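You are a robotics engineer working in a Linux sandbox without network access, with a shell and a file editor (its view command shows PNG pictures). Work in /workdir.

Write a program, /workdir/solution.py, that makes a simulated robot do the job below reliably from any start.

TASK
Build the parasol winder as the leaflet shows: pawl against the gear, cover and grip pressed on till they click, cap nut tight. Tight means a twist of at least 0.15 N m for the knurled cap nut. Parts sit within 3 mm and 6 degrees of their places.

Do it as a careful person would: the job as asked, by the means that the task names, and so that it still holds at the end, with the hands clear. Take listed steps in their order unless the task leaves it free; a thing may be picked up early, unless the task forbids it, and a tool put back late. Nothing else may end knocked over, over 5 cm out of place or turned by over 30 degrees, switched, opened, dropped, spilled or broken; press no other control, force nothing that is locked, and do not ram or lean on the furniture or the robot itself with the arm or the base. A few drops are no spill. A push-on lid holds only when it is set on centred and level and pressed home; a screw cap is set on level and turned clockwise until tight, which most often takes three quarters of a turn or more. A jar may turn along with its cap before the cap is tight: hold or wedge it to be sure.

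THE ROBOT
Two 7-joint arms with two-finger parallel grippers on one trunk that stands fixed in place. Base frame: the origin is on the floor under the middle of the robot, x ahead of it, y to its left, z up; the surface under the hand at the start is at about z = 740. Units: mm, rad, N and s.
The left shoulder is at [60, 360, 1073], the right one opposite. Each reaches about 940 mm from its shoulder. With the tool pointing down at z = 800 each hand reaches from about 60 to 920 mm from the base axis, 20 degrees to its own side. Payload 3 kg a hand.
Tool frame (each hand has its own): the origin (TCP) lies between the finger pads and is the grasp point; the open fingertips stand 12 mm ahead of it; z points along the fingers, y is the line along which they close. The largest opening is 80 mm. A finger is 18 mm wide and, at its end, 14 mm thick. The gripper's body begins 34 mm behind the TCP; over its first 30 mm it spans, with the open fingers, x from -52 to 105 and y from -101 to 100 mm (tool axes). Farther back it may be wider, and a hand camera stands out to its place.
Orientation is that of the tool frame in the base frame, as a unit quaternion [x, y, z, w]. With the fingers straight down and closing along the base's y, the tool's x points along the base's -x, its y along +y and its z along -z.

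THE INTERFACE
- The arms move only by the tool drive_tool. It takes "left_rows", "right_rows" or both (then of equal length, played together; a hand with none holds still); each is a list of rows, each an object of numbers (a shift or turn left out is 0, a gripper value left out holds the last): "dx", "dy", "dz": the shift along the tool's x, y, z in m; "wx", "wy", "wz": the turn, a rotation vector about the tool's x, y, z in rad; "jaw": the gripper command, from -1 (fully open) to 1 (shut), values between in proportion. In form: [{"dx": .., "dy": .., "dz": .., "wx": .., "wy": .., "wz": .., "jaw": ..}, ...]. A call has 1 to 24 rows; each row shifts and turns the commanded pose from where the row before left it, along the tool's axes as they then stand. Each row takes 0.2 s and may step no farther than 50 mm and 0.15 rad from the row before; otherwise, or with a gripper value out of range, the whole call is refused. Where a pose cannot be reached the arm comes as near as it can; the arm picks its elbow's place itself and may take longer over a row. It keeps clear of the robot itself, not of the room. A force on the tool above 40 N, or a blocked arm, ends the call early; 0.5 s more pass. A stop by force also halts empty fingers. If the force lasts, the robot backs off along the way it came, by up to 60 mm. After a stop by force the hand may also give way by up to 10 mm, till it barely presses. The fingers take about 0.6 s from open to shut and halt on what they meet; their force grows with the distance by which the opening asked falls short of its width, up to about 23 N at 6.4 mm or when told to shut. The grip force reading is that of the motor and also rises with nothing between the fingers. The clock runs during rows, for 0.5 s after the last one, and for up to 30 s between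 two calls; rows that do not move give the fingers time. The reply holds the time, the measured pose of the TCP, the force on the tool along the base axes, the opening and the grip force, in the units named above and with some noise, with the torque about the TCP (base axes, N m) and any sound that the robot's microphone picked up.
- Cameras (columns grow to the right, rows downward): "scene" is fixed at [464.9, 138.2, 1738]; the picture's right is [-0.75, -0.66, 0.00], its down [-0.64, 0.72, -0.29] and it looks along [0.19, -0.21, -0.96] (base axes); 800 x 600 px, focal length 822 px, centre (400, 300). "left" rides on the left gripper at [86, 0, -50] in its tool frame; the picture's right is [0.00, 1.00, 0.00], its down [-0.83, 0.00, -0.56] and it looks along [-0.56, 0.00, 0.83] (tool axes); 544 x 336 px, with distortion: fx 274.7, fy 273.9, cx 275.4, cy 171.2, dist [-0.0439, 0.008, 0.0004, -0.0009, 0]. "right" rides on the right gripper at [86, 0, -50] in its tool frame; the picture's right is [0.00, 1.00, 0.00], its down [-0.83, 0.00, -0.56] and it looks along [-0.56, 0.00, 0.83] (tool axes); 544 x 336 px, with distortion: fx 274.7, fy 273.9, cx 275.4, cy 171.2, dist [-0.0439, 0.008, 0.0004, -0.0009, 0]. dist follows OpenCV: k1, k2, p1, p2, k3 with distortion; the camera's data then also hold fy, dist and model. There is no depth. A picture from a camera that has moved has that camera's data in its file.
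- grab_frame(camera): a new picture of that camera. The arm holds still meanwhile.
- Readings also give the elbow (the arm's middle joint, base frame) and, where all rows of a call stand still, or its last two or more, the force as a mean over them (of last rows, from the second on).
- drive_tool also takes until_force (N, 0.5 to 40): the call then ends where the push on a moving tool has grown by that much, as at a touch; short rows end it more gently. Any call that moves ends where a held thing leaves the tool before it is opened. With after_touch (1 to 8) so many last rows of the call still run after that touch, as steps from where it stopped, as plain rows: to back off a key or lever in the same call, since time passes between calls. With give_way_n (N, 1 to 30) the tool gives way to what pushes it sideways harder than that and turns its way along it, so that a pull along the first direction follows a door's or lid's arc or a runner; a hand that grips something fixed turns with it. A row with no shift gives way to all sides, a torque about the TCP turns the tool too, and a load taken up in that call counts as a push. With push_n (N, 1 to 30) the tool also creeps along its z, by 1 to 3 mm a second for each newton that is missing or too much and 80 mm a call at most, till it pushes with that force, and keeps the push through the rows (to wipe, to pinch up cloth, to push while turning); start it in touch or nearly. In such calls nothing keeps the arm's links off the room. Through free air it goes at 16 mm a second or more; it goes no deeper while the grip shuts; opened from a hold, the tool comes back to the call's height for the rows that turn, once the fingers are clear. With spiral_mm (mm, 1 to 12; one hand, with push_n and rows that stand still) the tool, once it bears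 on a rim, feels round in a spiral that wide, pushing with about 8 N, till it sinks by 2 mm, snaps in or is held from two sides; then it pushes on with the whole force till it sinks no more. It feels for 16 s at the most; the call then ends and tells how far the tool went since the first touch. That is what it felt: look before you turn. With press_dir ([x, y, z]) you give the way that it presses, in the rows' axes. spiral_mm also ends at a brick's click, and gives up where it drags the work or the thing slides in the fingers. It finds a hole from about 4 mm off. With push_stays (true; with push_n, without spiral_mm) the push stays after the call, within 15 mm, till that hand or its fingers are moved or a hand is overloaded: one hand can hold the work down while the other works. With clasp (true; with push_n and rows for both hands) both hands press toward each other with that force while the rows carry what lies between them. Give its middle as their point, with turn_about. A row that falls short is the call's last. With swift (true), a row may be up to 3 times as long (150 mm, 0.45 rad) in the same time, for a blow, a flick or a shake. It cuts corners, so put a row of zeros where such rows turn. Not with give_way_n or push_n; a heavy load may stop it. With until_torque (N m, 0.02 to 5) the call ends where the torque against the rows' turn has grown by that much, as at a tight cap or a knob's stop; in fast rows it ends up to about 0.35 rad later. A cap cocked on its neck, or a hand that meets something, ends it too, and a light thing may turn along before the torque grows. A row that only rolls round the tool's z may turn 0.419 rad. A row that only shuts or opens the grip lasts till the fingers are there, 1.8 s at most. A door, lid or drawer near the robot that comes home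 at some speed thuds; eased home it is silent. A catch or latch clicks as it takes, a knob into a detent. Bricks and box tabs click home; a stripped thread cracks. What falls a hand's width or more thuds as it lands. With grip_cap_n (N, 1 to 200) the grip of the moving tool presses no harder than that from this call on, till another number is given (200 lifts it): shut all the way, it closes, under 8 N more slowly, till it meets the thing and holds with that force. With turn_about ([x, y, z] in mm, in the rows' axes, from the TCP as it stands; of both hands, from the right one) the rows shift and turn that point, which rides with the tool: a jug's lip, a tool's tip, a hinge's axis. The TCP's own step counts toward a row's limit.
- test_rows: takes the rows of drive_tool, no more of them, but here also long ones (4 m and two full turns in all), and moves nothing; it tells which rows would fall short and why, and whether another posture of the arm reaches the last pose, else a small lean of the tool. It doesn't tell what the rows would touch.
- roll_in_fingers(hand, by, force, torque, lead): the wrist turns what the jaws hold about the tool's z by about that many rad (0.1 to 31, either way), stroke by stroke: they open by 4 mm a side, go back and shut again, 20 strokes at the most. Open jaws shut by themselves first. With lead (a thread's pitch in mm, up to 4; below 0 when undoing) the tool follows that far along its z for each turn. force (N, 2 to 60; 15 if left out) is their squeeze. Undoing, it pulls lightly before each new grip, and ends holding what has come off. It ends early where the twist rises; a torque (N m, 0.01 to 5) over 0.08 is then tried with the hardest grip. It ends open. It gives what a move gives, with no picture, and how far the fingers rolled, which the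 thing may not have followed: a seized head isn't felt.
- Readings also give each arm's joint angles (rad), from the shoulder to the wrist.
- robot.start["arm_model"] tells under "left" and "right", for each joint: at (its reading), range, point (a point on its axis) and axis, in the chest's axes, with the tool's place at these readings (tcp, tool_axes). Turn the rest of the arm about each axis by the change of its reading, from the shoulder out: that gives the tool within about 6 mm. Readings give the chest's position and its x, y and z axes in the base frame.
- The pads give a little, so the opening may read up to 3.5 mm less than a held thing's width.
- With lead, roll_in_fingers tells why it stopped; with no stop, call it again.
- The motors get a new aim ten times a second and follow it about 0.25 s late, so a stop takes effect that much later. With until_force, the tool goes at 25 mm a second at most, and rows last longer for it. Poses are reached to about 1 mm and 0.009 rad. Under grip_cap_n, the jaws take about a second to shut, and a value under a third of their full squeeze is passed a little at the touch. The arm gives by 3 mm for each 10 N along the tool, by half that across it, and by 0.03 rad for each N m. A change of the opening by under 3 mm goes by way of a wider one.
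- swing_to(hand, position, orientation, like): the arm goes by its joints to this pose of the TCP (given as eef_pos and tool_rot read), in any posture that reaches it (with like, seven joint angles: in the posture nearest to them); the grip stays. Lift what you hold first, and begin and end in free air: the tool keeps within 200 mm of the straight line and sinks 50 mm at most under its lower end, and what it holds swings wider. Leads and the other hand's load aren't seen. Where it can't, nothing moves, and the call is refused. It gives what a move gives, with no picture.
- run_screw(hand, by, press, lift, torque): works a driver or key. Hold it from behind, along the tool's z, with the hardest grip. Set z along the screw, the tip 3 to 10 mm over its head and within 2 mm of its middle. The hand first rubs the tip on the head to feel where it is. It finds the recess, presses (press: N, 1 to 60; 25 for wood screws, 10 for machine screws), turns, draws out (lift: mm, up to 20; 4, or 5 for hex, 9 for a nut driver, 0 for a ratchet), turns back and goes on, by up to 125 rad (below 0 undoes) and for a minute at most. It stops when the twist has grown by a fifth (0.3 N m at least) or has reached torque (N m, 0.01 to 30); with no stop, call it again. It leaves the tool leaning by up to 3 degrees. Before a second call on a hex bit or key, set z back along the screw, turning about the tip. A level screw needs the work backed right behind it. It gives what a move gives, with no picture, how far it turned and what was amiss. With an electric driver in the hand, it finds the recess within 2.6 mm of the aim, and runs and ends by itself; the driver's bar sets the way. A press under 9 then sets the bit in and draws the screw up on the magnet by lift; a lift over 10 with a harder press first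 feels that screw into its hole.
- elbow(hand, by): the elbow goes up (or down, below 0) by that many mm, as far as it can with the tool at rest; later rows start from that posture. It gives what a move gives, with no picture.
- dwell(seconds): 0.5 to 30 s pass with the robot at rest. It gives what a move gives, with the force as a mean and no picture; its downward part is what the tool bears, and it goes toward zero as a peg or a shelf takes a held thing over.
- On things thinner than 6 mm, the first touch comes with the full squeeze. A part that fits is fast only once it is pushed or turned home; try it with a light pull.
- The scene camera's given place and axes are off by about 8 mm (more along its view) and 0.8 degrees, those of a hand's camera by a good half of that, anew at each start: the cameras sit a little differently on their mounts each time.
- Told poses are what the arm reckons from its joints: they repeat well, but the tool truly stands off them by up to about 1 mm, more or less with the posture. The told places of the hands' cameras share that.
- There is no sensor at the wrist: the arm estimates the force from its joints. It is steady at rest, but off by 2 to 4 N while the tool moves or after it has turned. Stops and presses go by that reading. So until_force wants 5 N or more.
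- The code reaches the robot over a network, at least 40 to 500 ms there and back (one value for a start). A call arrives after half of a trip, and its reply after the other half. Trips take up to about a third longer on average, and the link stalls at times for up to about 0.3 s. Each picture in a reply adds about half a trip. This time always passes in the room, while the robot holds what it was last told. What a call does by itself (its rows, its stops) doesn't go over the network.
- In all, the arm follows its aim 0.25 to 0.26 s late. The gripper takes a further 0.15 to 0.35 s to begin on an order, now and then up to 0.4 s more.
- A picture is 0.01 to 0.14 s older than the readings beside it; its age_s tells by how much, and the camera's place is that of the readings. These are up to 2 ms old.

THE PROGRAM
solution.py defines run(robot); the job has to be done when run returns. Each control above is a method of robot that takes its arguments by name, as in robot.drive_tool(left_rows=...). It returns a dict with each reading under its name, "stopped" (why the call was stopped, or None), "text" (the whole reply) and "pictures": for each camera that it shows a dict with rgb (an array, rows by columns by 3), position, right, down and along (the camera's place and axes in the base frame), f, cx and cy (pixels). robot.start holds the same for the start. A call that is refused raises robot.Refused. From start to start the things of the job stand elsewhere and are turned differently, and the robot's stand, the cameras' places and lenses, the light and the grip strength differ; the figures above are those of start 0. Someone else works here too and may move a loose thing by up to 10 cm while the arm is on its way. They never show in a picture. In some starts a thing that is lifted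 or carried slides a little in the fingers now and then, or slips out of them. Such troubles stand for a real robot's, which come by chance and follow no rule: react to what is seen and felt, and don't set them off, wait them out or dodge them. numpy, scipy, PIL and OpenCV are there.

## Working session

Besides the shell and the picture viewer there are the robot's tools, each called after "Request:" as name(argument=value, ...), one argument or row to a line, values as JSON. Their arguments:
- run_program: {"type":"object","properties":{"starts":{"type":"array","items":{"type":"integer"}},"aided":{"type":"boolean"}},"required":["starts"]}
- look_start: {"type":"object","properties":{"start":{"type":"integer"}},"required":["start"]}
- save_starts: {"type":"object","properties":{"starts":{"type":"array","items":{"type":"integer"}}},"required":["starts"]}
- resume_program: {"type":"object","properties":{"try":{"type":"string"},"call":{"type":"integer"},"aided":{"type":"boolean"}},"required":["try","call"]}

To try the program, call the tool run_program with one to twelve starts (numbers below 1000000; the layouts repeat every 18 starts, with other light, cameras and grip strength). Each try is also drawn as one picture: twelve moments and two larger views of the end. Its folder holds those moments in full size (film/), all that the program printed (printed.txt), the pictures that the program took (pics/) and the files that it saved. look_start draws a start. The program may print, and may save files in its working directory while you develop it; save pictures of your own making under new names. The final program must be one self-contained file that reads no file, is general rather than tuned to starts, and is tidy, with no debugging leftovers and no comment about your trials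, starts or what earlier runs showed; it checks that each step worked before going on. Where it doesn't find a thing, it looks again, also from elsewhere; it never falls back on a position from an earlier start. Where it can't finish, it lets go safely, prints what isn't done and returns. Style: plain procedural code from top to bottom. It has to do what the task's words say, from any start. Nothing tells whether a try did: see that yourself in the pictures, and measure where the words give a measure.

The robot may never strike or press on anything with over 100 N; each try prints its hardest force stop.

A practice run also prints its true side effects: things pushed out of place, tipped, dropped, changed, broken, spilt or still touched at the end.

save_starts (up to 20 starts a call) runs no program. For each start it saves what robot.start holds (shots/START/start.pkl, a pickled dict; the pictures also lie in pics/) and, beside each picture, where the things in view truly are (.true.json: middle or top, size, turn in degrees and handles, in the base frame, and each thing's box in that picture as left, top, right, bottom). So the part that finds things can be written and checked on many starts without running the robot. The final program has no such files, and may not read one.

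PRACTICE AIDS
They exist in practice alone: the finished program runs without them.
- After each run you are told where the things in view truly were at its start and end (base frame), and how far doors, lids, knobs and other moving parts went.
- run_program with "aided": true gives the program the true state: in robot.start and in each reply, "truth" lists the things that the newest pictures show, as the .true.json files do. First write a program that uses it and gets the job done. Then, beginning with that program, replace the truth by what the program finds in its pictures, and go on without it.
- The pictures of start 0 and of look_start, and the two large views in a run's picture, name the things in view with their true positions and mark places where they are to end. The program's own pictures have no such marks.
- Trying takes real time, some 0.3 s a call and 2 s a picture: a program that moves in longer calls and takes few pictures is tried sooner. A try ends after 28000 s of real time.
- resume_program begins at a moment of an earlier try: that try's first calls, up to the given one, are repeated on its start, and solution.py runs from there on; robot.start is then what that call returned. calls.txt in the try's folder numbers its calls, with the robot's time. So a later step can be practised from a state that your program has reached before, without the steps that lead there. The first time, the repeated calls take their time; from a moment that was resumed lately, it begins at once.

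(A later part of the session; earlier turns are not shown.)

```bash
cd /workdir; dev/show 023_start10 | tail -60 | cut -c1-260; echo; dev/sum 023 | grep start2:
```

```text
!! MOVED small white bush [608.0, 37.0, 805.0] [605.0, 38.0, 816.0] 5 call 362 [fit, insert, drive, drive]
inhand [-2.3 -0.4 3.1] [ 0. 0.5 -2.2] ag 0.5 [-18.9 -4.6 70.6] yaw 121.5 lean [0.7 0.3] <spindle -17,-3 z67 y121 t1>
# 366 [fit, insert] l [-15.9 1.1 134.8] F [ 1. -1.3 2.4] w 10.5 [TOUCH]
!! MOVED small white bush [609.0, 38.0, 815.0] [609.0, 38.0, 806.0] 1 call 367 [fit, insert, press, drive, drive]
# 367 [insert, press] l [-15.7 -0.5 116.2] F [ 0.8 -1.4 1. ] w 10.5 [went: [-1.0, 0.2, -18.5], SANK]
# 368 [fit, insert] l [-15.6 -0.4 116.2] F [-0.9 -0.5 0.7] w 10.5 [TOUCH]
# 369 [insert, press] l [-12.8 0.3 116.2] F [1.2 3.3 5.2] w 10.5 [went: [0.4, -2.8, 0.1]]
inhand [ 0.6 -0.2 0.4] [ 0.6 0.6 -1.3] ag 0.51 [-15.2 -1.5 73.2] yaw 121.3 lean [0.2 0.9] <spindle -14,0 z70 y120 t2>
# 374 [fit, insert] l [-14.4 -0.3 116.3] F [-0.2 1.2 -0.5] w 10.5 [TOUCH]
# 375 [insert, press] l [-12.2 -0.1 116.2] F [1.9 2.7 5.8] w 10.5 [went: [0.4, -2.2, 0.2]]
inhand [ 0.7 -0. -0.1] [0.2 1. 0.9] ag 0.51 [-14.7 -1. 73.9] yaw 119.7 lean [0.9 0.5] <spindle -13,0 z71 y120 t2>
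# 380 [fit, insert] l [-13.5 -1. 116.3] F [ 0. -0.3 -0.3] w 10.5 [TOUCH]
CHECK spindle -0.2 0.45 2 [-17. -0.6 47.2] yaw 2.6 lean [ 0.6 -0.1] <spindle -17,0 z47 y121 t0>
== turn_into_place call 393 t 670.7
== spool call 393 t 670.7
search spool 2 0.52 [-177.3 -85.8 9.2] yaw 141.1 lean [ 0. -0.] <spool -177,-85 z0 y321 t0>
pick spool left fit z 24.0 pitch 0.0 yaws -43.0 -65.0 open 14
grasped [ 0.2 -0.1 -0.6] [-0. -0.1 0.2] w 36.7 ag 0.55
inhand [-0.6 -0.7 -0.3] [-0. -0.3 -0. ] ag 0.61 [-16.1 0.7 145.2] yaw 122.8 lean [-0.3 0.1] <spool -17,1 z145 y303 t0>
CHECK spool -0.1 0.5 2 [-17. -0.8 66.9] yaw 1.1 lean [-0. -2.] <spool -17,0 z67 y302 t0> [-16.7 -1.1 121.3] yaw 1.2 lean [ 0.4 -0.1] <spindle -17,0 z47 y121 t0>
== gear call 435 t 735.1
search gear 2 0.57 [ 239.4 -175.3 -7. ] yaw 128.3 lean [-0.1 -0. ] <gear 239,-175 z-11 y308 t0>
pick gear right fit z 16.0 pitch 0.0 yaws 83.0 75.0 open 14
grasped [0.2 0.1 0.1] [-0.1 -0.1 -0. ] w 37.7 ag 0.57
inhand [-0.4 -0.3 -0.1] [ 0. 0.2 -0.1] ag 0.48 [-17.3 -0.4 145.4] yaw 121.3 lean [-0.2 0.1] <gear -17,0 z145 y301 t0>
CHECK gear inf 0.23 2 [-17.1 -0.3 86.2] yaw -25.1 lean [-0.9 -0.3] <gear -16,0 z85 y301 t0> [-16.7 -1.1 121.3] yaw 1.2 lean [ 0.4 -0.1] <spindle -17,0 z47 y121 t0>
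== gear call 478 t 802.5
CHECK gear inf 0.22 2 [-17. -0.4 85.7] yaw -25.5 lean [-0.5 -0.4] <gear -16,0 z85 y301 t0> [-16.7 -1.1 121.3] yaw 1.2 lean [ 0.4 -0.1] <spindle -17,0 z47 y121 t0>
detect gear [-158.5 -44.6 22.2] yaw 147.6 lean [-0. 0.] [0.02, 0.03, 0.02, 0.01, 0.03, 0.01] <gear -16,0 z85 y301 t0>
detect cover [-189.6 108.5 19.9] yaw 0.1 lean [0.1 0.1] [0.46] <cover -190,111 z0 y0 t0>
detect pawl [250.1 -36. 5.9] yaw -122.4 lean [-0. 0.] [0.53] <pawl 250,-35 z0 y238 t0>
detect crank [319.2 17.7 10.5] yaw -175.4 lean [12.1 -0.5] [0.5] <crank 319,19 z-11 y184 t11>
detect nut [202.4 -27.5 8. ] yaw 101.9 lean [0. 0.] [0.47] <nut 202,-26 z0 y26 t0>
detect grip [273.7 117.4 20. ] yaw 89.7 lean [-0. -0.] [0.23, 0.5, 0.08, 0.01, 0.05, 0.06, 0.05, 0.02] <grip 274,119 z0 y351 t0>
detect spacer [-199.5 4.6 6.5] yaw 89.3 lean [-0. 0.] [0.54] <spacer -200,7 z0 y356 t0>
detect gear [-10.3 5.4 85. ] yaw 148.2 lean [-0. -0.] [0.02, 0.12, 0.02, 0.01, 0.01, 0.01, 0.01, 0.01] <gear -16,0 z85 y301 t0>
detect cover [-190.2 110.3 20.7] yaw 0.2 lean [-0. -0.5] [0.42] <cover -190,111 z0 y0 t0>
detect pawl [250.3 -34.9 5.6] yaw -122.4 lean [ 0. -0.] [0.56] <pawl 250,-35 z0 y238 t0>
detect crank [319.7 18.4 11.2] yaw -175.6 lean [11.2 -0.3] [0.42] <crank 319,19 z-11 y184 t11>
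detect nut [202.5 -27. 8.4] yaw 99.0 lean [-0. -0.] [0.48] <nut 202,-26 z0 y26 t0>
detect grip [274.2 118.8 19.1] yaw 76.6 lean [-0. -0.1] [0.09, 0.52] <grip 274,119 z0 y351 t0>
detect spacer [-200.7 6.1 6.8] yaw 87.4 lean [ 0. -0.] [0.06, 0.51] <spacer -200,7 z0 y356 t0>
detect gear [-159.2 -58. 20.1] yaw -2.0 lean [ 0.8 -82. ] [0.04, 0.02, 0.02, 0.02] <gear -16,0 z85 y301 t0>
detect cover [-190. 109. 19.8] yaw 0.4 lean [ 0.2 -0.1] [0.42] <cover -190,111 z0 y0 t0>
detect pawl [250.2 -36. 6.2] yaw -121.9 lean [-0. 0.] [0.52] <pawl 250,-35 z0 y238 t0>
detect crank [319.4 17.8 10.4] yaw -175.3 lean [11.7 -1.1] [0.5] <crank 319,19 z-11 y184 t11>
detect nut [202.5 -27.4 8.4] yaw 100.7 lean [0. 0.] [0.48] <nut 202,-26 z0 y26 t0>
detect grip [274.2 117.5 19.3] yaw 82.9 lean [-0. -0.] [0.45, 0.17, 0.16, 0.07, 0.14, 0.13] <grip 274,119 z0 y351 t0>
detect spacer [-200. 4.8 6.2] yaw 86.4 lean [0. 0.] [0.51] <spacer -200,7 z0 y356 t0>
detect gear [-246.7 120.6 19.7] yaw 92.0 lean [86.6 0.8] [0.02, 0.03, 0.05, 0.03, 0.01] <gear -16,0 z85 y301 t0>
detect cover [-190.2 109.3 20. ] yaw 0.3 lean [ 0.2 -0.1] [0.49] <cover -190,111 z0 y0 t0>
detect pawl [250.5 -35.6 6. ] yaw -122.3 lean [ 0. -0.] [0.58] <pawl 250,-35 z0 y238 t0>
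detect crank [319.5 18.5 9.8] yaw -175.9 lean [10.7 -1.2] [0.44] <crank 319,19 z-11 y184 t11>
detect nut [202.6 -27.1 8.5] yaw 100.9 lean [-0. -0.] [0.49] <nut 202,-26 z0 y26 t0>
detect grip [274.5 117.9 19.3] yaw 94.1 lean [-0. -0.] [0.08, 0.36, 0.19, 0.1, 0.1, 0.08, 0.05] <grip 274,119 z0 y351 t0>
detect spacer [-200.5 5.5 6.3] yaw 90.5 lean [ 0. -0.] [0.44, 0.12, 0.06, 0.07, 0.07, 0.05, 0.06, 0.06] <spacer -200,7 z0 y356 t0>
Stopped because the gear was not found. Not done: fit the gear, fit the pawl, turn into place the pawl, fit the spacer, fit the cover, click home the cover, fit the crank, fit the nut, tighten the nut, fit the grip, line up the grip, click home the cover.
elbows [390, 390] maxF (9, 359)
mem 240
END 3 set() <bush -17,0 z45 y285 t0> <spindle -17,0 z47 y121 t0> <spool -17,0 z67 y301 t0> <gear -16,0 z85 y301 t0> <pawl 250,-35 z0 y238 t0> <spacer -200,7 z0 y356 t0> <cover -190,111 z0 y0 t0> <crank 319,19 z-11 y184 t11> <nut 202,-26 z0 y26 t0> <grip 274,11

## 023_start2: *near|spool fell|*carry|pawl fell|*lift|cover fell|cover is not where it was seen.|Trying again: something is in the way to the cover.|cover was not grasped.|Trying again: something is in the way to the cover.|cover is not where it was seen.|2 Trying again: something is in the way to the cover.|cover is not where it was seen.|Trying again: something is in the way to the cover.|*carry|nut fell|twists 65 .. 1.2 1.5 2.6|END 10 {grip, cover} <spindle -18,1 z47 y113 t1> <pawl 14,6 z85 y221 t0> <cover -0,0 z56 y0 t0> <crank 11,0 z106 y358 t1> <nut -17,1 z123 y58 t1> <grip 43,-1 z116 y0 t1> 4959
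```

```bash
cd /workdir; cat dev/p7_look.py dev/p8_hold.py
```

```text
# ---------------------------------------------------------------- looking round

def look(hand, holding=False):
    rest()
    picture = command("grab_frame", camera=hand)["pictures"][hand]
    return dict(make_view(picture, reading(hand, "gripper_width") + 8 * holding, world["mount"][hand]), hand=hand)


def travel(hand, pose):
    """Goes up, across and down to a pose; a held part is carried slowly."""
    above, over = travel_pose(world["aim"][hand]), travel_pose(pose)
    if world["held"]:
        arrived = go(hand, above, over, pose, step=30)
        check_hold()
    else:
        arrived = ((above[2, 3] < world["aim"][hand][2, 3] + 16 or go(hand, above, step=30)) and swing(hand, over)
                   and (over[2, 3] < pose[2, 3] + 0.1 or go(hand, pose, step=30)))
    require(arrived, f"the {hand} hand did not get where it should")


def rise(hand):
    if tool(hand)[2, 3] < TRAVEL_HEIGHT - 5:
        go(hand, shift(z=25) @ world["aim"][hand] if world["held"] else world["aim"][hand] @ shift(z=-25), step=6)
        go(hand, travel_pose(world["aim"][hand]), step=25)


def park(hand):
    if norm(tool(hand)[:3, 3] - PARKED[hand][:3, 3]) > 20:
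        travel(hand, PARKED[hand])


def take_turn(hand):
    """Parks the other hand, and puts the winder where this hand's camera and joints reckon it to be."""
    park(OTHER[hand])
    if hand in world["housing"]:
        change = world["housing"][hand] @ inv(world["poses"]["housing"])
        for name in FIXED + tuple(world["fitted"]):
            world["poses"][name] = change @ world["poses"][name]


def views_from(hand, poses):
    take_turn(hand)
    if reading(hand, "gripper_width") < 75:
        rise(hand)
        open_to(hand, 80)
    views = []
    for pose in poses:
        if in_reach(hand, pose):
            travel(hand, pose)
            views.append(look(hand))
    return views


def survey():
    """Views of the whole table, by each hand of its own side, and from another direction each time."""
    yaw = (0, 0.9, -0.6, 1.8)[world["surveys"] % 4]
    world["surveys"] += 1
    spots = [(400, 290), (520, 290), (640, 290), (750, 290), (750, 90), (640, 90), (500, 90), (360, 90)]
    return [view for hand, side in HANDS.items() for view in views_from(hand, [
        hand_pose((x, side * y, TABLE_HEIGHT + 190), -side * yaw, 0.1 * (x < 700)) for x, y in spots])]


def find_winder():
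    """Finds the board, the housing and the leaflet, calibrates both hand cameras, and gives the survey's views."""
    views = []
    for _ in range(3):
        views += survey()
        world["grey"] = {hand: table_hue([view for view in views if view["hand"] == hand]) for hand in HANDS}
        housing = find_board(views)
        if housing is not None:
            break
    require(housing is not None, "the board was not found")
    for hand, side in HANDS.items():
        for aside in (0, 0.25, -0.25):
            around = views_from(hand, [
                aimed(carry(housing, 50 * UP), distance, -side * (yaw + aside), pitch) for yaw, pitch, distance in
                [(-0.6, 0, 150), (0.3, -0.25, 180), (1.3, 0, 150), (2.0, 0.45, 160), (2.9, 0, 150)]])
            world["mount"][hand], seen, quality = calibrate(around, housing)
            if quality > 0.28:
                break
        require(quality > 0.22, "the housing was not recognised")
        world["poses"].update(dict.fromkeys(FIXED, seen))
        housing = world["housing"][hand] = seen
    views = [mounted(view, world["mount"][view["hand"]]) for view in views]
    leaflet = find_leaflet(views)
    if leaflet is not None:
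        world["poses"]["leaflet"] = leaflet
    return [without_board_edges(view) for view in views]


def find_parts(views, names):
    for name in COLOURS:
        if name in names:
            matches = detect(views, name, False)
            if matches and matches[0][0] > 0.25:
                world["poses"][name] = matches[0][1]


def locate(hand, name, yaw):
    """Measures a loose part from close by, and from further round unless it clearly stands; its score, 0 if gone."""
    known, views, used = world["poses"][name], [], []
    place = carry(known, SHAPES[name]["middle"])
    for spread in (0.6, 1.6):
        around = outlooks(hand, place, yaw, things_but(name, place, 80), spread, used)
        used += around
        views += [without_board_edges(view) for view in views_from(hand, around)]
        score, pose = search(views, name, place, 9, True, HAND_SHADOW, [known])
        if score > 0.38 and tilt_of(pose) < 0.05:
            break
    if score < 0.26:
        del world["poses"][name]
        return 0
    if name in ("spool", "cover"):
        pose = (turned_as_its_bore if name == "spool" else turned_as_its_hole)(views, pose)
    world["poses"][name] = pose
    return score


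def nearer_hand(pose):
    return "left" if pose[1, 3] > 0 else "right"


def survey_for(name):
    """Surveys the table anew and looks closely at whatever may be the part; tells whether it was found."""
    views = [without_board_edges(view) for view in survey()]
    best, found = 0, None
    for score, pose in detect(views, name, True)[:4]:
        if score > 0.15 and best < 0.36:
            world["poses"][name] = pose
            score = locate(nearer_hand(pose), name, 0)
            if score > best:
                best, found = score, world["poses"][name]
    if best:
        world["poses"][name] = found
    else:
        others = set(ORDER) - {name, *world["fitted"]}
        for other in others:
            world["poses"].pop(other, None)
        find_parts(views, others)
    return best > 0


def find_again(name):
    if not any(survey_for(name) for _ in range(4)):
        raise LookupError(f"the {name} was not found")


def inspect(hand, name):
    """Looks for a part at or above its place, and at the spindle; gives how much too high it sits, or infinity."""
    take_turn(hand)
    seat = world["poses"]["housing"] @ SEATS[name][0]
    place = carry(seat, SHAPES[name]["middle"])
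    world["poses"].setdefault(name, shift(z=SEATS[name][1] / 2) @ seat)
    views = views_from(hand, outlooks(hand, place + 15 * UP * (place[2] < seat[2, 3] + 10), 0))
    score, pose = pose_on_winder(views, name, seat)
    if score < (0.38 if name == "cover" else 0.28):
        if name not in world["fitted"]:
            del world["poses"][name]
        return np.inf
    world["poses"][name] = pose
    if "spindle" in world["fitted"] and name not in ("nut", "grip"):
        world["poses"]["spindle"] = spindle_pose(views, pose if name == "gear" else None)
    return pose[2, 3] - seat[2, 3]


# ---------------------------------------------------------------- handling

def check_hold():
    move = world["held"]
    width = reading(move["hand"], "gripper_width")
    if width < 0.8:
        world["held"] = None
    require(width >= 0.8 and (move["aside"] or abs(width - move["width"]) < 3), f"the {move['name']} slipped in or from the fingers")


def take_hold(move, force=200):
    """Closes the fingers on a part, after a last look whether it is still there."""
    hand, name = move["hand"], move["name"]
    take_turn(hand)
    pose = world["poses"][name]
    world["missed"].append(pose @ move["grasp"])
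    open_to(hand, move["opening"])
    travel(hand, shift(z=45) @ pose @ move["grasp"])
    view, shape = look(hand), SHAPES[name]
    there = agreement([view], shape, refine([view], shape, pose, (1, 1, 0.3, 0.003, 0.003, 0.03)))
    require(there > 0.15, f"the {name} has moved")
    if not go(hand, pose @ move["grasp"], step=4, until_force=10):
        go(hand, shift(z=1) @ tool(hand))
    rest()
    require(norm((inv(pose @ move["grasp"]) @ tool(hand))[:3, 3]) < 4, f"something is in the way to the {name}")
    drive(hand, [{"jaw": 1}], grip_cap_n=min(force, 6))
    drive(hand, [{"jaw": 1}, STILL], grip_cap_n=force)
    width, least = reading(hand, "gripper_width"), 0.8 if move["aside"] else move["width"] - 4.5
    require(least < width < move["width"] + 2.5, f"the {name} was not grasped")
    move["width"] = width
    world["missed"].pop()


def pick_up(move):
    take_hold(move)
    hand, source = move["hand"], world["poses"].pop(move["name"])
    move.update(source=source, held=inv(tool(hand)) @ source)
    require(go(hand, shift(z=25) @ world["aim"][hand], step=5, until_force=12), f"the {move['name']} did not come up")
    world["held"] = move
    go(hand, travel_pose(world["aim"][hand]), step=25)
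    check_hold()


def let_go(hand):
    world["held"] = None
    open_to(hand, reading(hand, "gripper_width") + 7, grip_cap_n=200)
    rise(hand)


def put_down(move, goal):
    hand, name, pose = move["hand"], move["name"], goal @ inv(move["held"])
    travel(hand, shift(z=14) @ pose)
    go(hand, pose, step=2, until_force=7)
    let_go(hand)
    middle = carry(goal, SHAPES[name]["middle"])
    world["poses"][name] = set_down(name, turn(z=yaw_of(goal)) if tilt_of(goal) < 1.1 else goal, middle, ground(middle))


def clear_hands():
    """Puts a held part back where it came from, and opens and lifts both hands."""
    world["aim"] = {hand: tool(hand) for hand in HANDS}
    move = world["held"]
    if move:
        try:
            rise(move["hand"])
            put_down(move, move["source"])
        except RuntimeError as trouble:
            print(f"The {move['name']} could not be put back: {trouble}.")
    for hand in HANDS:
        let_go(hand)


def target(name, goal):
    """A part's place, moved and turned to where the part that it goes into or onto was last seen."""
    if name in ("bush", "pawl"):
        return goal
    under, point = {"spindle": ("bush", (0, 0, 18)), "cover": ("spindle", (0, 0, 40)),
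                    "grip": ("crank", (60.3, 0, 24))}.get(name, ("spindle", (0, 0, 74)))
    pose = world["poses"][under]
    x, y, _ = carry(pose, point) - goal[:3, 3]
    return shift(x, y) @ goal @ turn(z=(name in KEYED) * wrap(yaw_of(pose) - yaw_of(goal), np.pi / 3))


def press(hand, force, **options):
    drive(hand, [STILL] * 6, push_n=force, press_dir=(-tool(hand)[2, :3]).tolist(), **options)
    world["aim"][hand] = tool(hand)


def press_till_click(hand, name):
    for force in (6, 9, 12, 16):
        if name not in world["clicked"]:
            press(hand, force)
    return name in world["clicked"]


def take_aim(move, trial):
    """The tool's pose that puts the held part at its place; later trials vary what the camera measures worst."""
    hand, name = move["hand"], move["name"]
    view = look(hand, True)
    check_hold()
    move["held"] = pose_in_hand(view, name, move["held"])
    if name == "grip":
        world["poses"]["crank"] = refine(
            [view], SHAPES["crank"], world["poses"]["crank"], (0.5, 1, 0.05, 0.001, 0.001, 0.03), (9, 7, 5, 4, 3, 2),
            [(SHAPES[name], view["tool"] @ move["held"])], world["poses"]["housing"][:3, :3])
    goal = target(name, move["goal"]) @ turn(z=0.12 * trial * (name in KEYED))
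    return goal @ inv(view["tool"] @ move["held"]) @ tool(hand) @ shift(x=1.2 * trial * (name == "grip"))


def lower(hand, name, height):
    """Lowers the tool to a height, feeling round where the part catches; tells whether the part went home."""
    for _ in range(3):
        go(hand, at_height(world["aim"][hand], height - 2 * (SEATS[name][2] == 0)), step=2, until_force=7)
        check_hold()
        if name == "nut":  # It has taken the thread at the touch; a lift would pull the spindle up.
            return True
        caught = tool(hand)[2, 3] - height
        if caught > PROUD[name] and name not in world["clicked"]:
            press(hand, 8, spiral_mm=3)
        if tool(hand)[2, 3] - height <= PROUD[name] or name in world["clicked"]:
            return name != "cover" or press_till_click(hand, name)
        if tool(hand)[2, 3] - height > caught - 1.5:
            break
    return False


def lower_gently(hand, name, height):
    """As lower, but with no feeling round: that would turn the crank away and lever the cover off."""
    for _ in range(3):
        go(hand, at_height(world["aim"][hand], height - 3), step=1, until_force=5)
        check_hold()
        if name in world["clicked"] or tool(hand)[2, 3] < height + 4:
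            return press_till_click(hand, name)
        if tool(hand)[2, 3] > height + 10:
            break
    return False


def insert(move):
    """Brings a held part to its place; where it does not go on, the hand lifts it and aims anew."""
    hand, name = move["hand"], move["name"]
    _, entry, drop = SEATS[name]
    world["pressed"] = name
    travel(hand, shift(z=entry - drop + 14) @ target(name, move["goal"]) @ inv(move["held"]))
    for trial in (0, 1, -1, 2, -2, 3, -3):
        home = take_aim(move, trial)
        go(hand, shift(z=entry - drop + 4) @ home, step=3, spin=0.05)
        if (lower_gently if name == "grip" else lower)(hand, name, home[2, 3]):
            return
        go(hand, at_height(world["aim"][hand], home[2, 3] + entry - drop + 14), step=3)
        require(name != "grip" or "cover" in world["clicked"], "the cover has sprung off")
    raise RuntimeError(f"the {name} does not go on")
```

```bash
cd /workdir; cat dev/p5_find.py
```

```text
# ---------------------------------------------------------------- finding things

def hues(rgb):
    """Log colour as warmth, greenness and brightness."""
    return np.log(np.float32(rgb) + 8) @ np.array([[1, 0, -1], [-0.5, 1, -0.5], [1 / 3, 1 / 3, 1 / 3]], np.float32).T


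def table_grid(step):
    x, y = np.meshgrid(np.arange(290.0, 1000, step), np.arange(-520.0, 520, step), indexing="ij")
    return np.dstack([x, y, np.full(x.shape, TABLE_HEIGHT + BOARD_THICKNESS)])


def table_hue(views):
    """The hue that one camera gives the grey table, which fills most of the survey pictures."""
    return np.median([hues(view["rgb"][:200:4, ::4]) for view in views], axis=(0, 1, 2))


def find_board(views):
    """The housing's rough pose, from the green mat around it; None if no such mat shows."""
    cells = table_grid(3)
    green, seen = np.zeros(cells.shape[:2]), np.zeros(cells.shape[:2])
    for view in views:
        pixels = project(view, cells)
        hue = hues(sample(cv2.blur(view["rgb"], (3, 3)), pixels)) - world["grey"][view["hand"]]
        free = sample(view["free"], pixels, cv2.INTER_NEAREST) * (pixels[..., 1] < 225)
        green += free * (hue[..., 1] > 0.09) * (abs(hue[..., 0]) < 0.35)
        seen += free
    labels, count = ndimage.label(ndimage.binary_opening(green > 0.4 * seen + 0.1, iterations=2))
    if count == 0:
        return None
    mat = cells[labels == np.bincount(labels.ravel())[1:].argmax() + 1]
    middle, size, angle = cv2.minAreaRect(mat[:, :2].astype(np.float32))
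    if abs(max(size) - 595) > 40 or abs(min(size) - 245) > 30:
        return None
    board = shift(*middle, mat[0, 2]) @ turn(z=np.radians(angle + 90 * (size[0] < size[1])))
    poses = [board @ turn(z=yaw) @ shift(y=-35) for yaw in (0, np.pi)]
    return min(poses, key=lambda pose: (green / (seen + 0.1))[
        (abs(carry(inv(pose), cells)[..., :2]) < (100, 55)).all(-1)].mean())


def calibrate(views, housing):
    """One camera's mount and the housing's pose from views all round it, and how well they match."""
    shape, pole = SHAPES["housing"], SHAPES["pole"]
    seen = []
    for view in views:
        tries = [(housing @ turn(z=yaw), (grid(22, 22, 1) + depth * UP) @ view["pose"][:3, :3].T)
                 for yaw in np.linspace(-0.03, 0.03, 5) for depth in range(-15, 16, 3)]
        _, pose = best_shift([view], shape, tries, [(pole, housing)], 2)[0]
        pose = refine([view], shape, pose, (5, 5, 5, 0.02, 0.02, 0.03), (6, 6, 6, 5, 5, 4, 4, 3), [(pole, pose)])
        seen.append(inv(view["pose"]) @ pose)
    mount, play = np.eye(4), np.zeros((len(views), 6))
    spread = np.r_[(20, 20, 20, 0.05, 0.05, 0.05, 20, 20, 20, 0.05), np.tile((0.2,) * 3 + (0.0007,) * 3, len(views))]
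    for reach in (0, 0, 0, 5, 5, 4, 4, 3, 3, 2, 2):
        normal, push = np.diag(spread ** -2), -np.r_[np.zeros(10), play.ravel()] * spread ** -2
        for i, view in enumerate(views):
            camera = mounted(view, mount @ shift(*play[i, :3]) @ turn(*play[i, 3:]))["pose"]
            pose = housing if reach else camera @ seen[i]
            points, gain, offset, weight = match_edges(view, shape, pose, reach or 2, [(pole, pose)])
            offset = offset + ((points - carry(housing @ inv(pose), points)) * gain).sum(1)
            rows = np.zeros((len(points), len(spread)))
            rows[:, :6] = -np.c_[gain @ camera[:3, :3], np.cross(points - camera[:3, 3], gain) @ camera[:3, :3]]
            rows[:, 6:10] = np.c_[gain, np.cross(points - housing[:3, 3], gain)[:, 2]]
            rows[:, 10 + 6 * i:16 + 6 * i] = rows[:, :6]
            normal += rows.T @ (rows * weight[:, None])
            push += rows.T @ (weight * offset)
        step = np.linalg.solve(normal, push)
        mount = mount @ shift(*step[:3]) @ turn(*step[3:6])
        housing = shift(*step[6:9]) @ housing @ turn(z=step[9])
        play += step[10:].reshape(-1, 6)
    return mount, housing, min(agreement([mounted(view, mount)], shape, housing, [(pole, housing)]) for view in views)


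def find_leaflet(views):
    """The pose of the leaflet that leans behind the board, or None."""
    shape, housing = SHAPES["leaflet"], world["poses"]["housing"]
    offsets = grid(24, 14, 2) @ housing[:3, :3].T
    views = sorted(views, key=lambda view: -view["pose"][:3, 3] @ housing[:3, 1])[:6]
    tries = [(housing @ shift(x, 215 + y, -BOARD_THICKNESS) @ turn(z=yaw) @ turn(x=LEAFLET_SLOPE), offsets)
             for x, y, _ in grid(4, 2, 1) * [50, 28, 0] for yaw in np.radians((-4, -2, 0, 2, 4))]
    score, pose = best_shift(views, shape, tries)[0]
    return refine(views, shape, pose, (5, 5, 0.1, 0.001, 0.001, 0.03)) if score > 0.3 else None


def without_board_edges(view):
    """Mutes the long edges of board and housing, which would lend support to wrong poses of a part beside them."""
    across = np.zeros(view["rgb"].shape[:2] + (2,), np.float32)
    for name in ("board", "mat", "housing"):
        _, pixels, normals, _ = seen_edges(view, SHAPES[name], world["poses"]["board"])
        for pixel, normal in zip(pixels, normals):
            ends = np.rint(pixel + np.outer((-5, 5), normal[::-1] * (1, -1))).astype(int).tolist()
            cv2.line(across, *ends, normal.tolist(), 5)
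    nx, ny, slope = across[..., :1], across[..., 1:], view["slope"]
    along = norm(slope[..., :3] * ny - slope[..., 3:] * nx, axis=2)
    slope[norm(slope[..., :3] * nx + slope[..., 3:] * ny, axis=2) > 4 * along] //= 20
    view.pop("maps", None)
    return view


def beyond_board(points):
    """How far points lie outside the board's two pairs of edges; below 0 within."""
    return abs(carry(inv(world["poses"]["board"]), points)[..., :2] - (0, 35)) - (300, 125)


def ground(points):
    return world["poses"]["board"][2, 3] - BOARD_THICKNESS * (beyond_board(points).max(-1) > 0)


def support(name, points):
    """The height, at each point, of whatever a part may lie on there."""
    heights = ground(points)
    for other, pose in world["poses"].items():
        if other != name and tilt_of(pose) < 0.1:
            shape = SHAPES[other]
            heights = np.maximum(heights, pose[2, 3] + shape["top"][cells_of(shape, carry(inv(pose), points))])
    return heights


def set_down(name, axes, place, height):
    """A part's pose with these axes, its middle over the place and its lowest point at the height."""
    x, y, _ = place - carry(axes, SHAPES[name]["middle"])
    return shift(x, y, height - carry(axes, SHAPES[name]["corners"])[:, 2].min()) @ axes


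def rest_turns(name, step, toppled):
    """The turns in which a part can rest, and whether it then leans on a step of up to that height."""
    shape, board = SHAPES[name], world["poses"]["board"]
    for rest in [np.eye(4)] + TOPPLED[name] * toppled:
        size = np.ptp(carry(rest, shape["corners"])[:, :2], axis=0)
        folds = (FOLDS[name] or 360) if abs(rest[2, 2]) > 0.999 else 1
        for yaw in np.arange(0, 2 * np.pi / folds, 7 / size.max()):
            yield turn(z=yaw) @ rest, False
            for lean in np.arange(0, np.arcsin(min(0.75, 2 * step / size.min())), 7 / size.max())[1:]:
                for axis in (*board[:3, :2].T, *-board[:3, :2].T):
                    yield turn(*(lean * axis)) @ turn(z=yaw) @ rest, True


def rest_poses(name, place, reach, toppled):
    """Poses of a part over a place, each with the offsets at which it rests steadily on what is there.

    In a wide search, a long part may also lie with only one of its ends near the place.
    """
    shape, size = SHAPES[name], int(reach + SHAPES[name]["span"])
    heights = support(name, place + grid(size, size, 1)).reshape(2 * size + 1, -1)
    heights = ndimage.minimum_filter(heights, 5, output=np.float32)
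    offsets, corner, stride = grid(reach, reach, 3), place - size, (1, len(heights), 0)
    for axes, leaning in rest_turns(name, np.ptp(heights), toppled):
        lies_long = name in ("spindle", "grip") and reach > 10 and abs(axes[2, 2]) < 0.5
        for end in (-0.9, 0, 0.9) if lies_long else (0,):
            pose = set_down(name, axes, place + end * shape["middle"][2] * axes[:3, 2], 0)
            points = carry(pose, shape["skin"]).astype(np.float32)
            under = heights.take(np.add.outer(*(np.rint(steps).astype(int) @ stride for steps in (offsets, points - corner))))
            lifts = (under - points[:, 2]).max(1, keepdims=True)
            touching = under - points[:, 2] > lifts - 3.2
            sides = (points[:, :2] - points[:, :2].mean(0)) @ ring(1, 8).T > -3
            steady = (touching.astype(float) @ sides).all(1)
            if leaning:
                steady &= under.max(1, where=touching, initial=0) > under.min(1, where=touching, initial=1e4) + 4
            while steady.any():
                level = lifts[steady].min()
                group = steady & (lifts[:, 0] < level + 6)
                steady &= ~group
                unsure = leaning or level > world["poses"]["board"][2, 3] + 3
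                fine = np.vstack([grid(1, 1, 1) - sink * UP for sink in ((0, 1.5, 3) if unsure else (0,))])
                yield shift(z=level) @ pose, ((offsets + (lifts - level) * UP)[group, None] + fine).reshape(-1, 3)


def things_but(name, place, reach=160):
    """Shape and pose of the known things that may hide a place."""
    return [(SHAPES[other], pose) for other, pose in world["poses"].items()
            if other not in (name, "board", "leaflet")
            and norm(carry(pose, SHAPES[other]["corners"]) - place, axis=1).min() < reach]


def search(views, name, place, reach, toppled, shadow=0, guesses=()):
    """The pose near a place in which a part matches the views best, and how well."""
    shape, others = SHAPES[name], things_but(name, place, 60)
    if 0 < beyond_board(place).max() < 30:
        others.append((SHAPES["board"], shift(z=-0.5) @ world["poses"]["board"]))
    tried = best_shift(views, shape, rest_poses(name, place, reach, toppled))
    tried[5:] = [entry for entry in tried[5:] if tilt_of(entry[1]) < 0.01][:3]
    fits = [(0.0, shift(*place))]
    for _, pose in tried + best_shift(views, shape, [(guess, grid(reach, reach, 1)) for guess in guesses]):
        slack = 0.003 if tilt_of(pose) < 0.01 else 0.1
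        pose = refine(views, shape, pose, (3, 3, 1, slack, slack, 0.2), (5, 4, 4, 3, 3, 2), others)
        fits.append((agreement(views, shape, pose, others) - 0.3 * slack, pose))
    score, pose = max(fits, key=lambda entry: entry[0])
    return score * colour_fit(name, colour_of(views, name, pose) - shadow) ** 0.3, pose


def colour_fit(name, hue):
    leeway = np.array([0.09, 0.06, 0.3]) + 0.25 * np.abs(COLOURS[name]) * (1, 1, 0)
    return np.exp(-0.5 * (((hue - COLOURS[name]) / leeway) ** 2).sum(-1))


def colour_of(views, name, pose):
    covered = [hues(view["rgb"][silhouette(view, bodies_of(name, pose)) * view["free"] > 0])
               - world["grey"][view["hand"]] for view in views]
    return np.median(np.vstack(covered + [np.full(3, 9)]), axis=0)


def merit_map(views, name, cells, masked):
    """How much each cell shows the part's colour and, but for the plain cover, edges that run all ways."""
    bodies = [body for other in masked for body in bodies_of(other, world["poses"][other])]
    merit, seen = np.zeros(cells.shape[:2]), np.full(cells.shape[:2], 0.5)
    for view in views:
        unknown = view["free"] * (1 - silhouette(view, bodies, 3))
        fit = cv2.blur(unknown * colour_fit(name, hues(view["rgb"]) - world["grey"][view["hand"]]), (13, 13))
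        if name != "cover":
            edges = np.array([cv2.blur(edge * unknown, (17, 17)) for edge in edge_maps(view)], np.float32) / 255
            fit *= (edges[:4] * edges[4:]).mean(0)
        pixels = project(view, cells)
        merit += sample(fit * unknown, pixels)
        seen += sample(unknown, pixels, cv2.INTER_NEAREST)
    merit = ndimage.gaussian_filter(merit / seen, np.ptp(SHAPES[name]["corners"][:, 0]) / 9)
    return merit * (abs(carry(inv(world["poses"]["board"]), cells)[..., :2]) < (470, 310)).all(-1)


def likely_places(views, name):
    """Places that look like a part: on the board and the table, and on the winder where they did not at first."""
    low, high, known = table_grid(3), table_grid(3), set(world["poses"]) - {name, "board"}
    above = min(SHAPES[name]["middle"][2] * 1.3, 25)
    low[..., 2], high[..., 2] = ground(low) + above, support(name, high) + above
    on_ground = merit_map(views, name, low, known)
    on_top = merit_map(views, name, high, known - {*FIXED, "cover"})
    sight = np.float32([high[..., 2], ndimage.maximum_filter(on_top, 3)])
    first_heights, at_first = world["first_sight"].setdefault(name, sight)
    on_top -= at_first * (abs(high[..., 2] - first_heights) < 5)
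    on_top *= ndimage.maximum_filter(high[..., 2] > low[..., 2] + 5, 11)
    places, least = [], 0.1 * max(on_ground.max(), on_top.max())
    for cells, merit, count in ((low, on_ground, 6), (high, on_top, 4)):
        peaks = (merit == ndimage.maximum_filter(merit, 7)) & (merit > least)
        places += sorted(np.c_[-merit[peaks], cells[peaks]].tolist())[:count]
    return [np.array(place[1:]) for place in sorted(places)]


def best_views(views, name, place):
    """The nearest views that show a place."""
    def shows(view):
        blocked = any(hidden(shape, carry(inv(pose), [place]), carry(inv(pose), view["pose"][:3, 3]))[0]
                      for shape, pose in things_but(name, place, 80))
        return not blocked and sample(view["free"], project(view, place + grid(8, 8, 8)), cv2.INTER_NEAREST).all()
    return sorted(filter(shows, views), key=lambda view: norm(view["pose"][:3, 3] - place))[:4]


def detect(views, name, toppled):
    """The scores and poses of a part's best matches anywhere in the views, the best first."""
    matches = []
    for place in likely_places(views, name):
        near = best_views(views, name, place)
        if len(near) > 1:
            matches.append(search(near, name, place, 8 + SHAPES[name]["span"] // 7, toppled))
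            if matches[-1][0] > (0.5 if name in ("spindle", "grip", "spacer") else 0.38):
                break
    return sorted(matches, key=lambda match: -match[0])


def turned_as_its_bore(views, spool):
    """The round spool's pose, turned so that the corners of its bore lie where the views are darkest."""
    points = carry(spool, np.c_[ring(6.2, 120), np.full(120, 18)])
    tone = sum(np.log(sample(view["rgb"], project(view, points))[:, 2] + 10.0) for view in views)
    return spool @ turn(z=np.angle(-tone @ np.exp(1j * np.pi * np.arange(120) / 10)) / 6)


def hole_contrast(views, cover):
    """How much the cover's hole stands out from the face round it; middling if no view shows that face."""
    points = carry(cover, np.c_[np.vstack([ring(7, 12), ring(17, 12)]), np.full(24, 42.6)])
    seen = [hues(sample(view["rgb"], project(view, points))) for view in views
            if carry(inv(cover), view["pose"][:3, 3])[2] > 80]
    return np.mean([norm(hue[:12] - hue[12:], axis=1) for hue in seen]) if seen else 0.4


def turned_as_its_hole(views, cover):
    """Of the four poses in which the cover has the same outline, the one that has its hole where it shows."""
    turns = [about(SHAPES["cover"]["middle"], turn(*axis)) for axis in np.pi * np.eye(4)[:, :3]]
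    return max((cover @ half_turn for half_turn in turns), key=lambda pose: hole_contrast(views, pose))


def pose_in_hand(view, name, held):
    """Where a held part is in the tool frame; it may have slid or turned between the pads."""
    shape, axes, pads = SHAPES[name], view["tool"][:3, :3], (0, 0, 6)
    slides = grid(7, 7, 0.5)[:, [0, 2, 1]]
    # The rounded grip's outline says little about its distance from the camera.
    doubt = 0.03 * norm(slides, axis=1) + 0.15 * (name == "grip") * abs(slides @ CAMERA[:3, 2])
    best = 0
    for pitch in np.linspace(-0.2, 0.2, 9):
        for yaw in np.linspace(-0.48, 0.48, 25) if name in ("pawl", "crank") else (-0.04, 0, 0.04):
            pose = view["tool"] @ about(pads, turn(y=pitch)) @ held @ turn(z=yaw)
            scores = sweep([view], shape, pose, slides @ axes.T, every=1) * (1 - doubt - abs(pitch))
            if scores.max() >= best:
                best, found = scores.max(), shift(*(axes @ slides[scores.argmax()])) @ pose
    found = refine([view], shape, found, (0.4, 0.5, 0.3, 0.005, 0.01, 0.04), (6, 5, 4, 4, 3, 2), axes=axes)
    return inv(view["tool"]) @ found


def pose_on_winder(views, name, seat):
    """A part's pose at or above its seat, and how well it matches the views; the grip swings with the crank."""
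    shape, others = SHAPES[name], things_but(name, seat[:3, 3])
    heights = np.arange(-3.0, SEATS[name][1] + 4)[:, None] * UP
    yaws = np.linspace(-0.5, 0.5, 21) if FOLDS[name] and name != "spool" else [0]
    turns = [turn(z=yaw) for yaw in yaws]
    if name == "grip":
        turns = [about((-60, 0, 0), turn(z=yaw)) for yaw in np.linspace(-0.4, 0.4, 81)]
    _, pose = best_shift(views, shape, [(seat @ aside, heights) for aside in turns], others, 1)[0]
    pose = refine(views, shape, pose, (1, 1, 1, 0.02, 0.02, 0.1), (6, 6, 5, 4, 3, 2), others)
    return agreement(views, shape, pose, others), pose


def spindle_pose(views, gear):
    """The fitted spindle's pose now; the pose of the gear, if given, suggests two ways in which it may have turned."""
    shape, last = SHAPES["spindle"], world["poses"]["spindle"]
    others = things_but("spindle", last[:3, 3])
    yaws = [0] if gear is None else [0, *(yaw_of(gear) - yaw_of(last) + np.radians((0, 30)))]
    fits = [refine(views, shape, last @ turn(z=yaw), (0.5, 0.5, 0.2, 0.01, 0.01, 0.05), others=others) for yaw in yaws]
    return max(fits, key=lambda pose: agreement(views, shape, pose, others))
```

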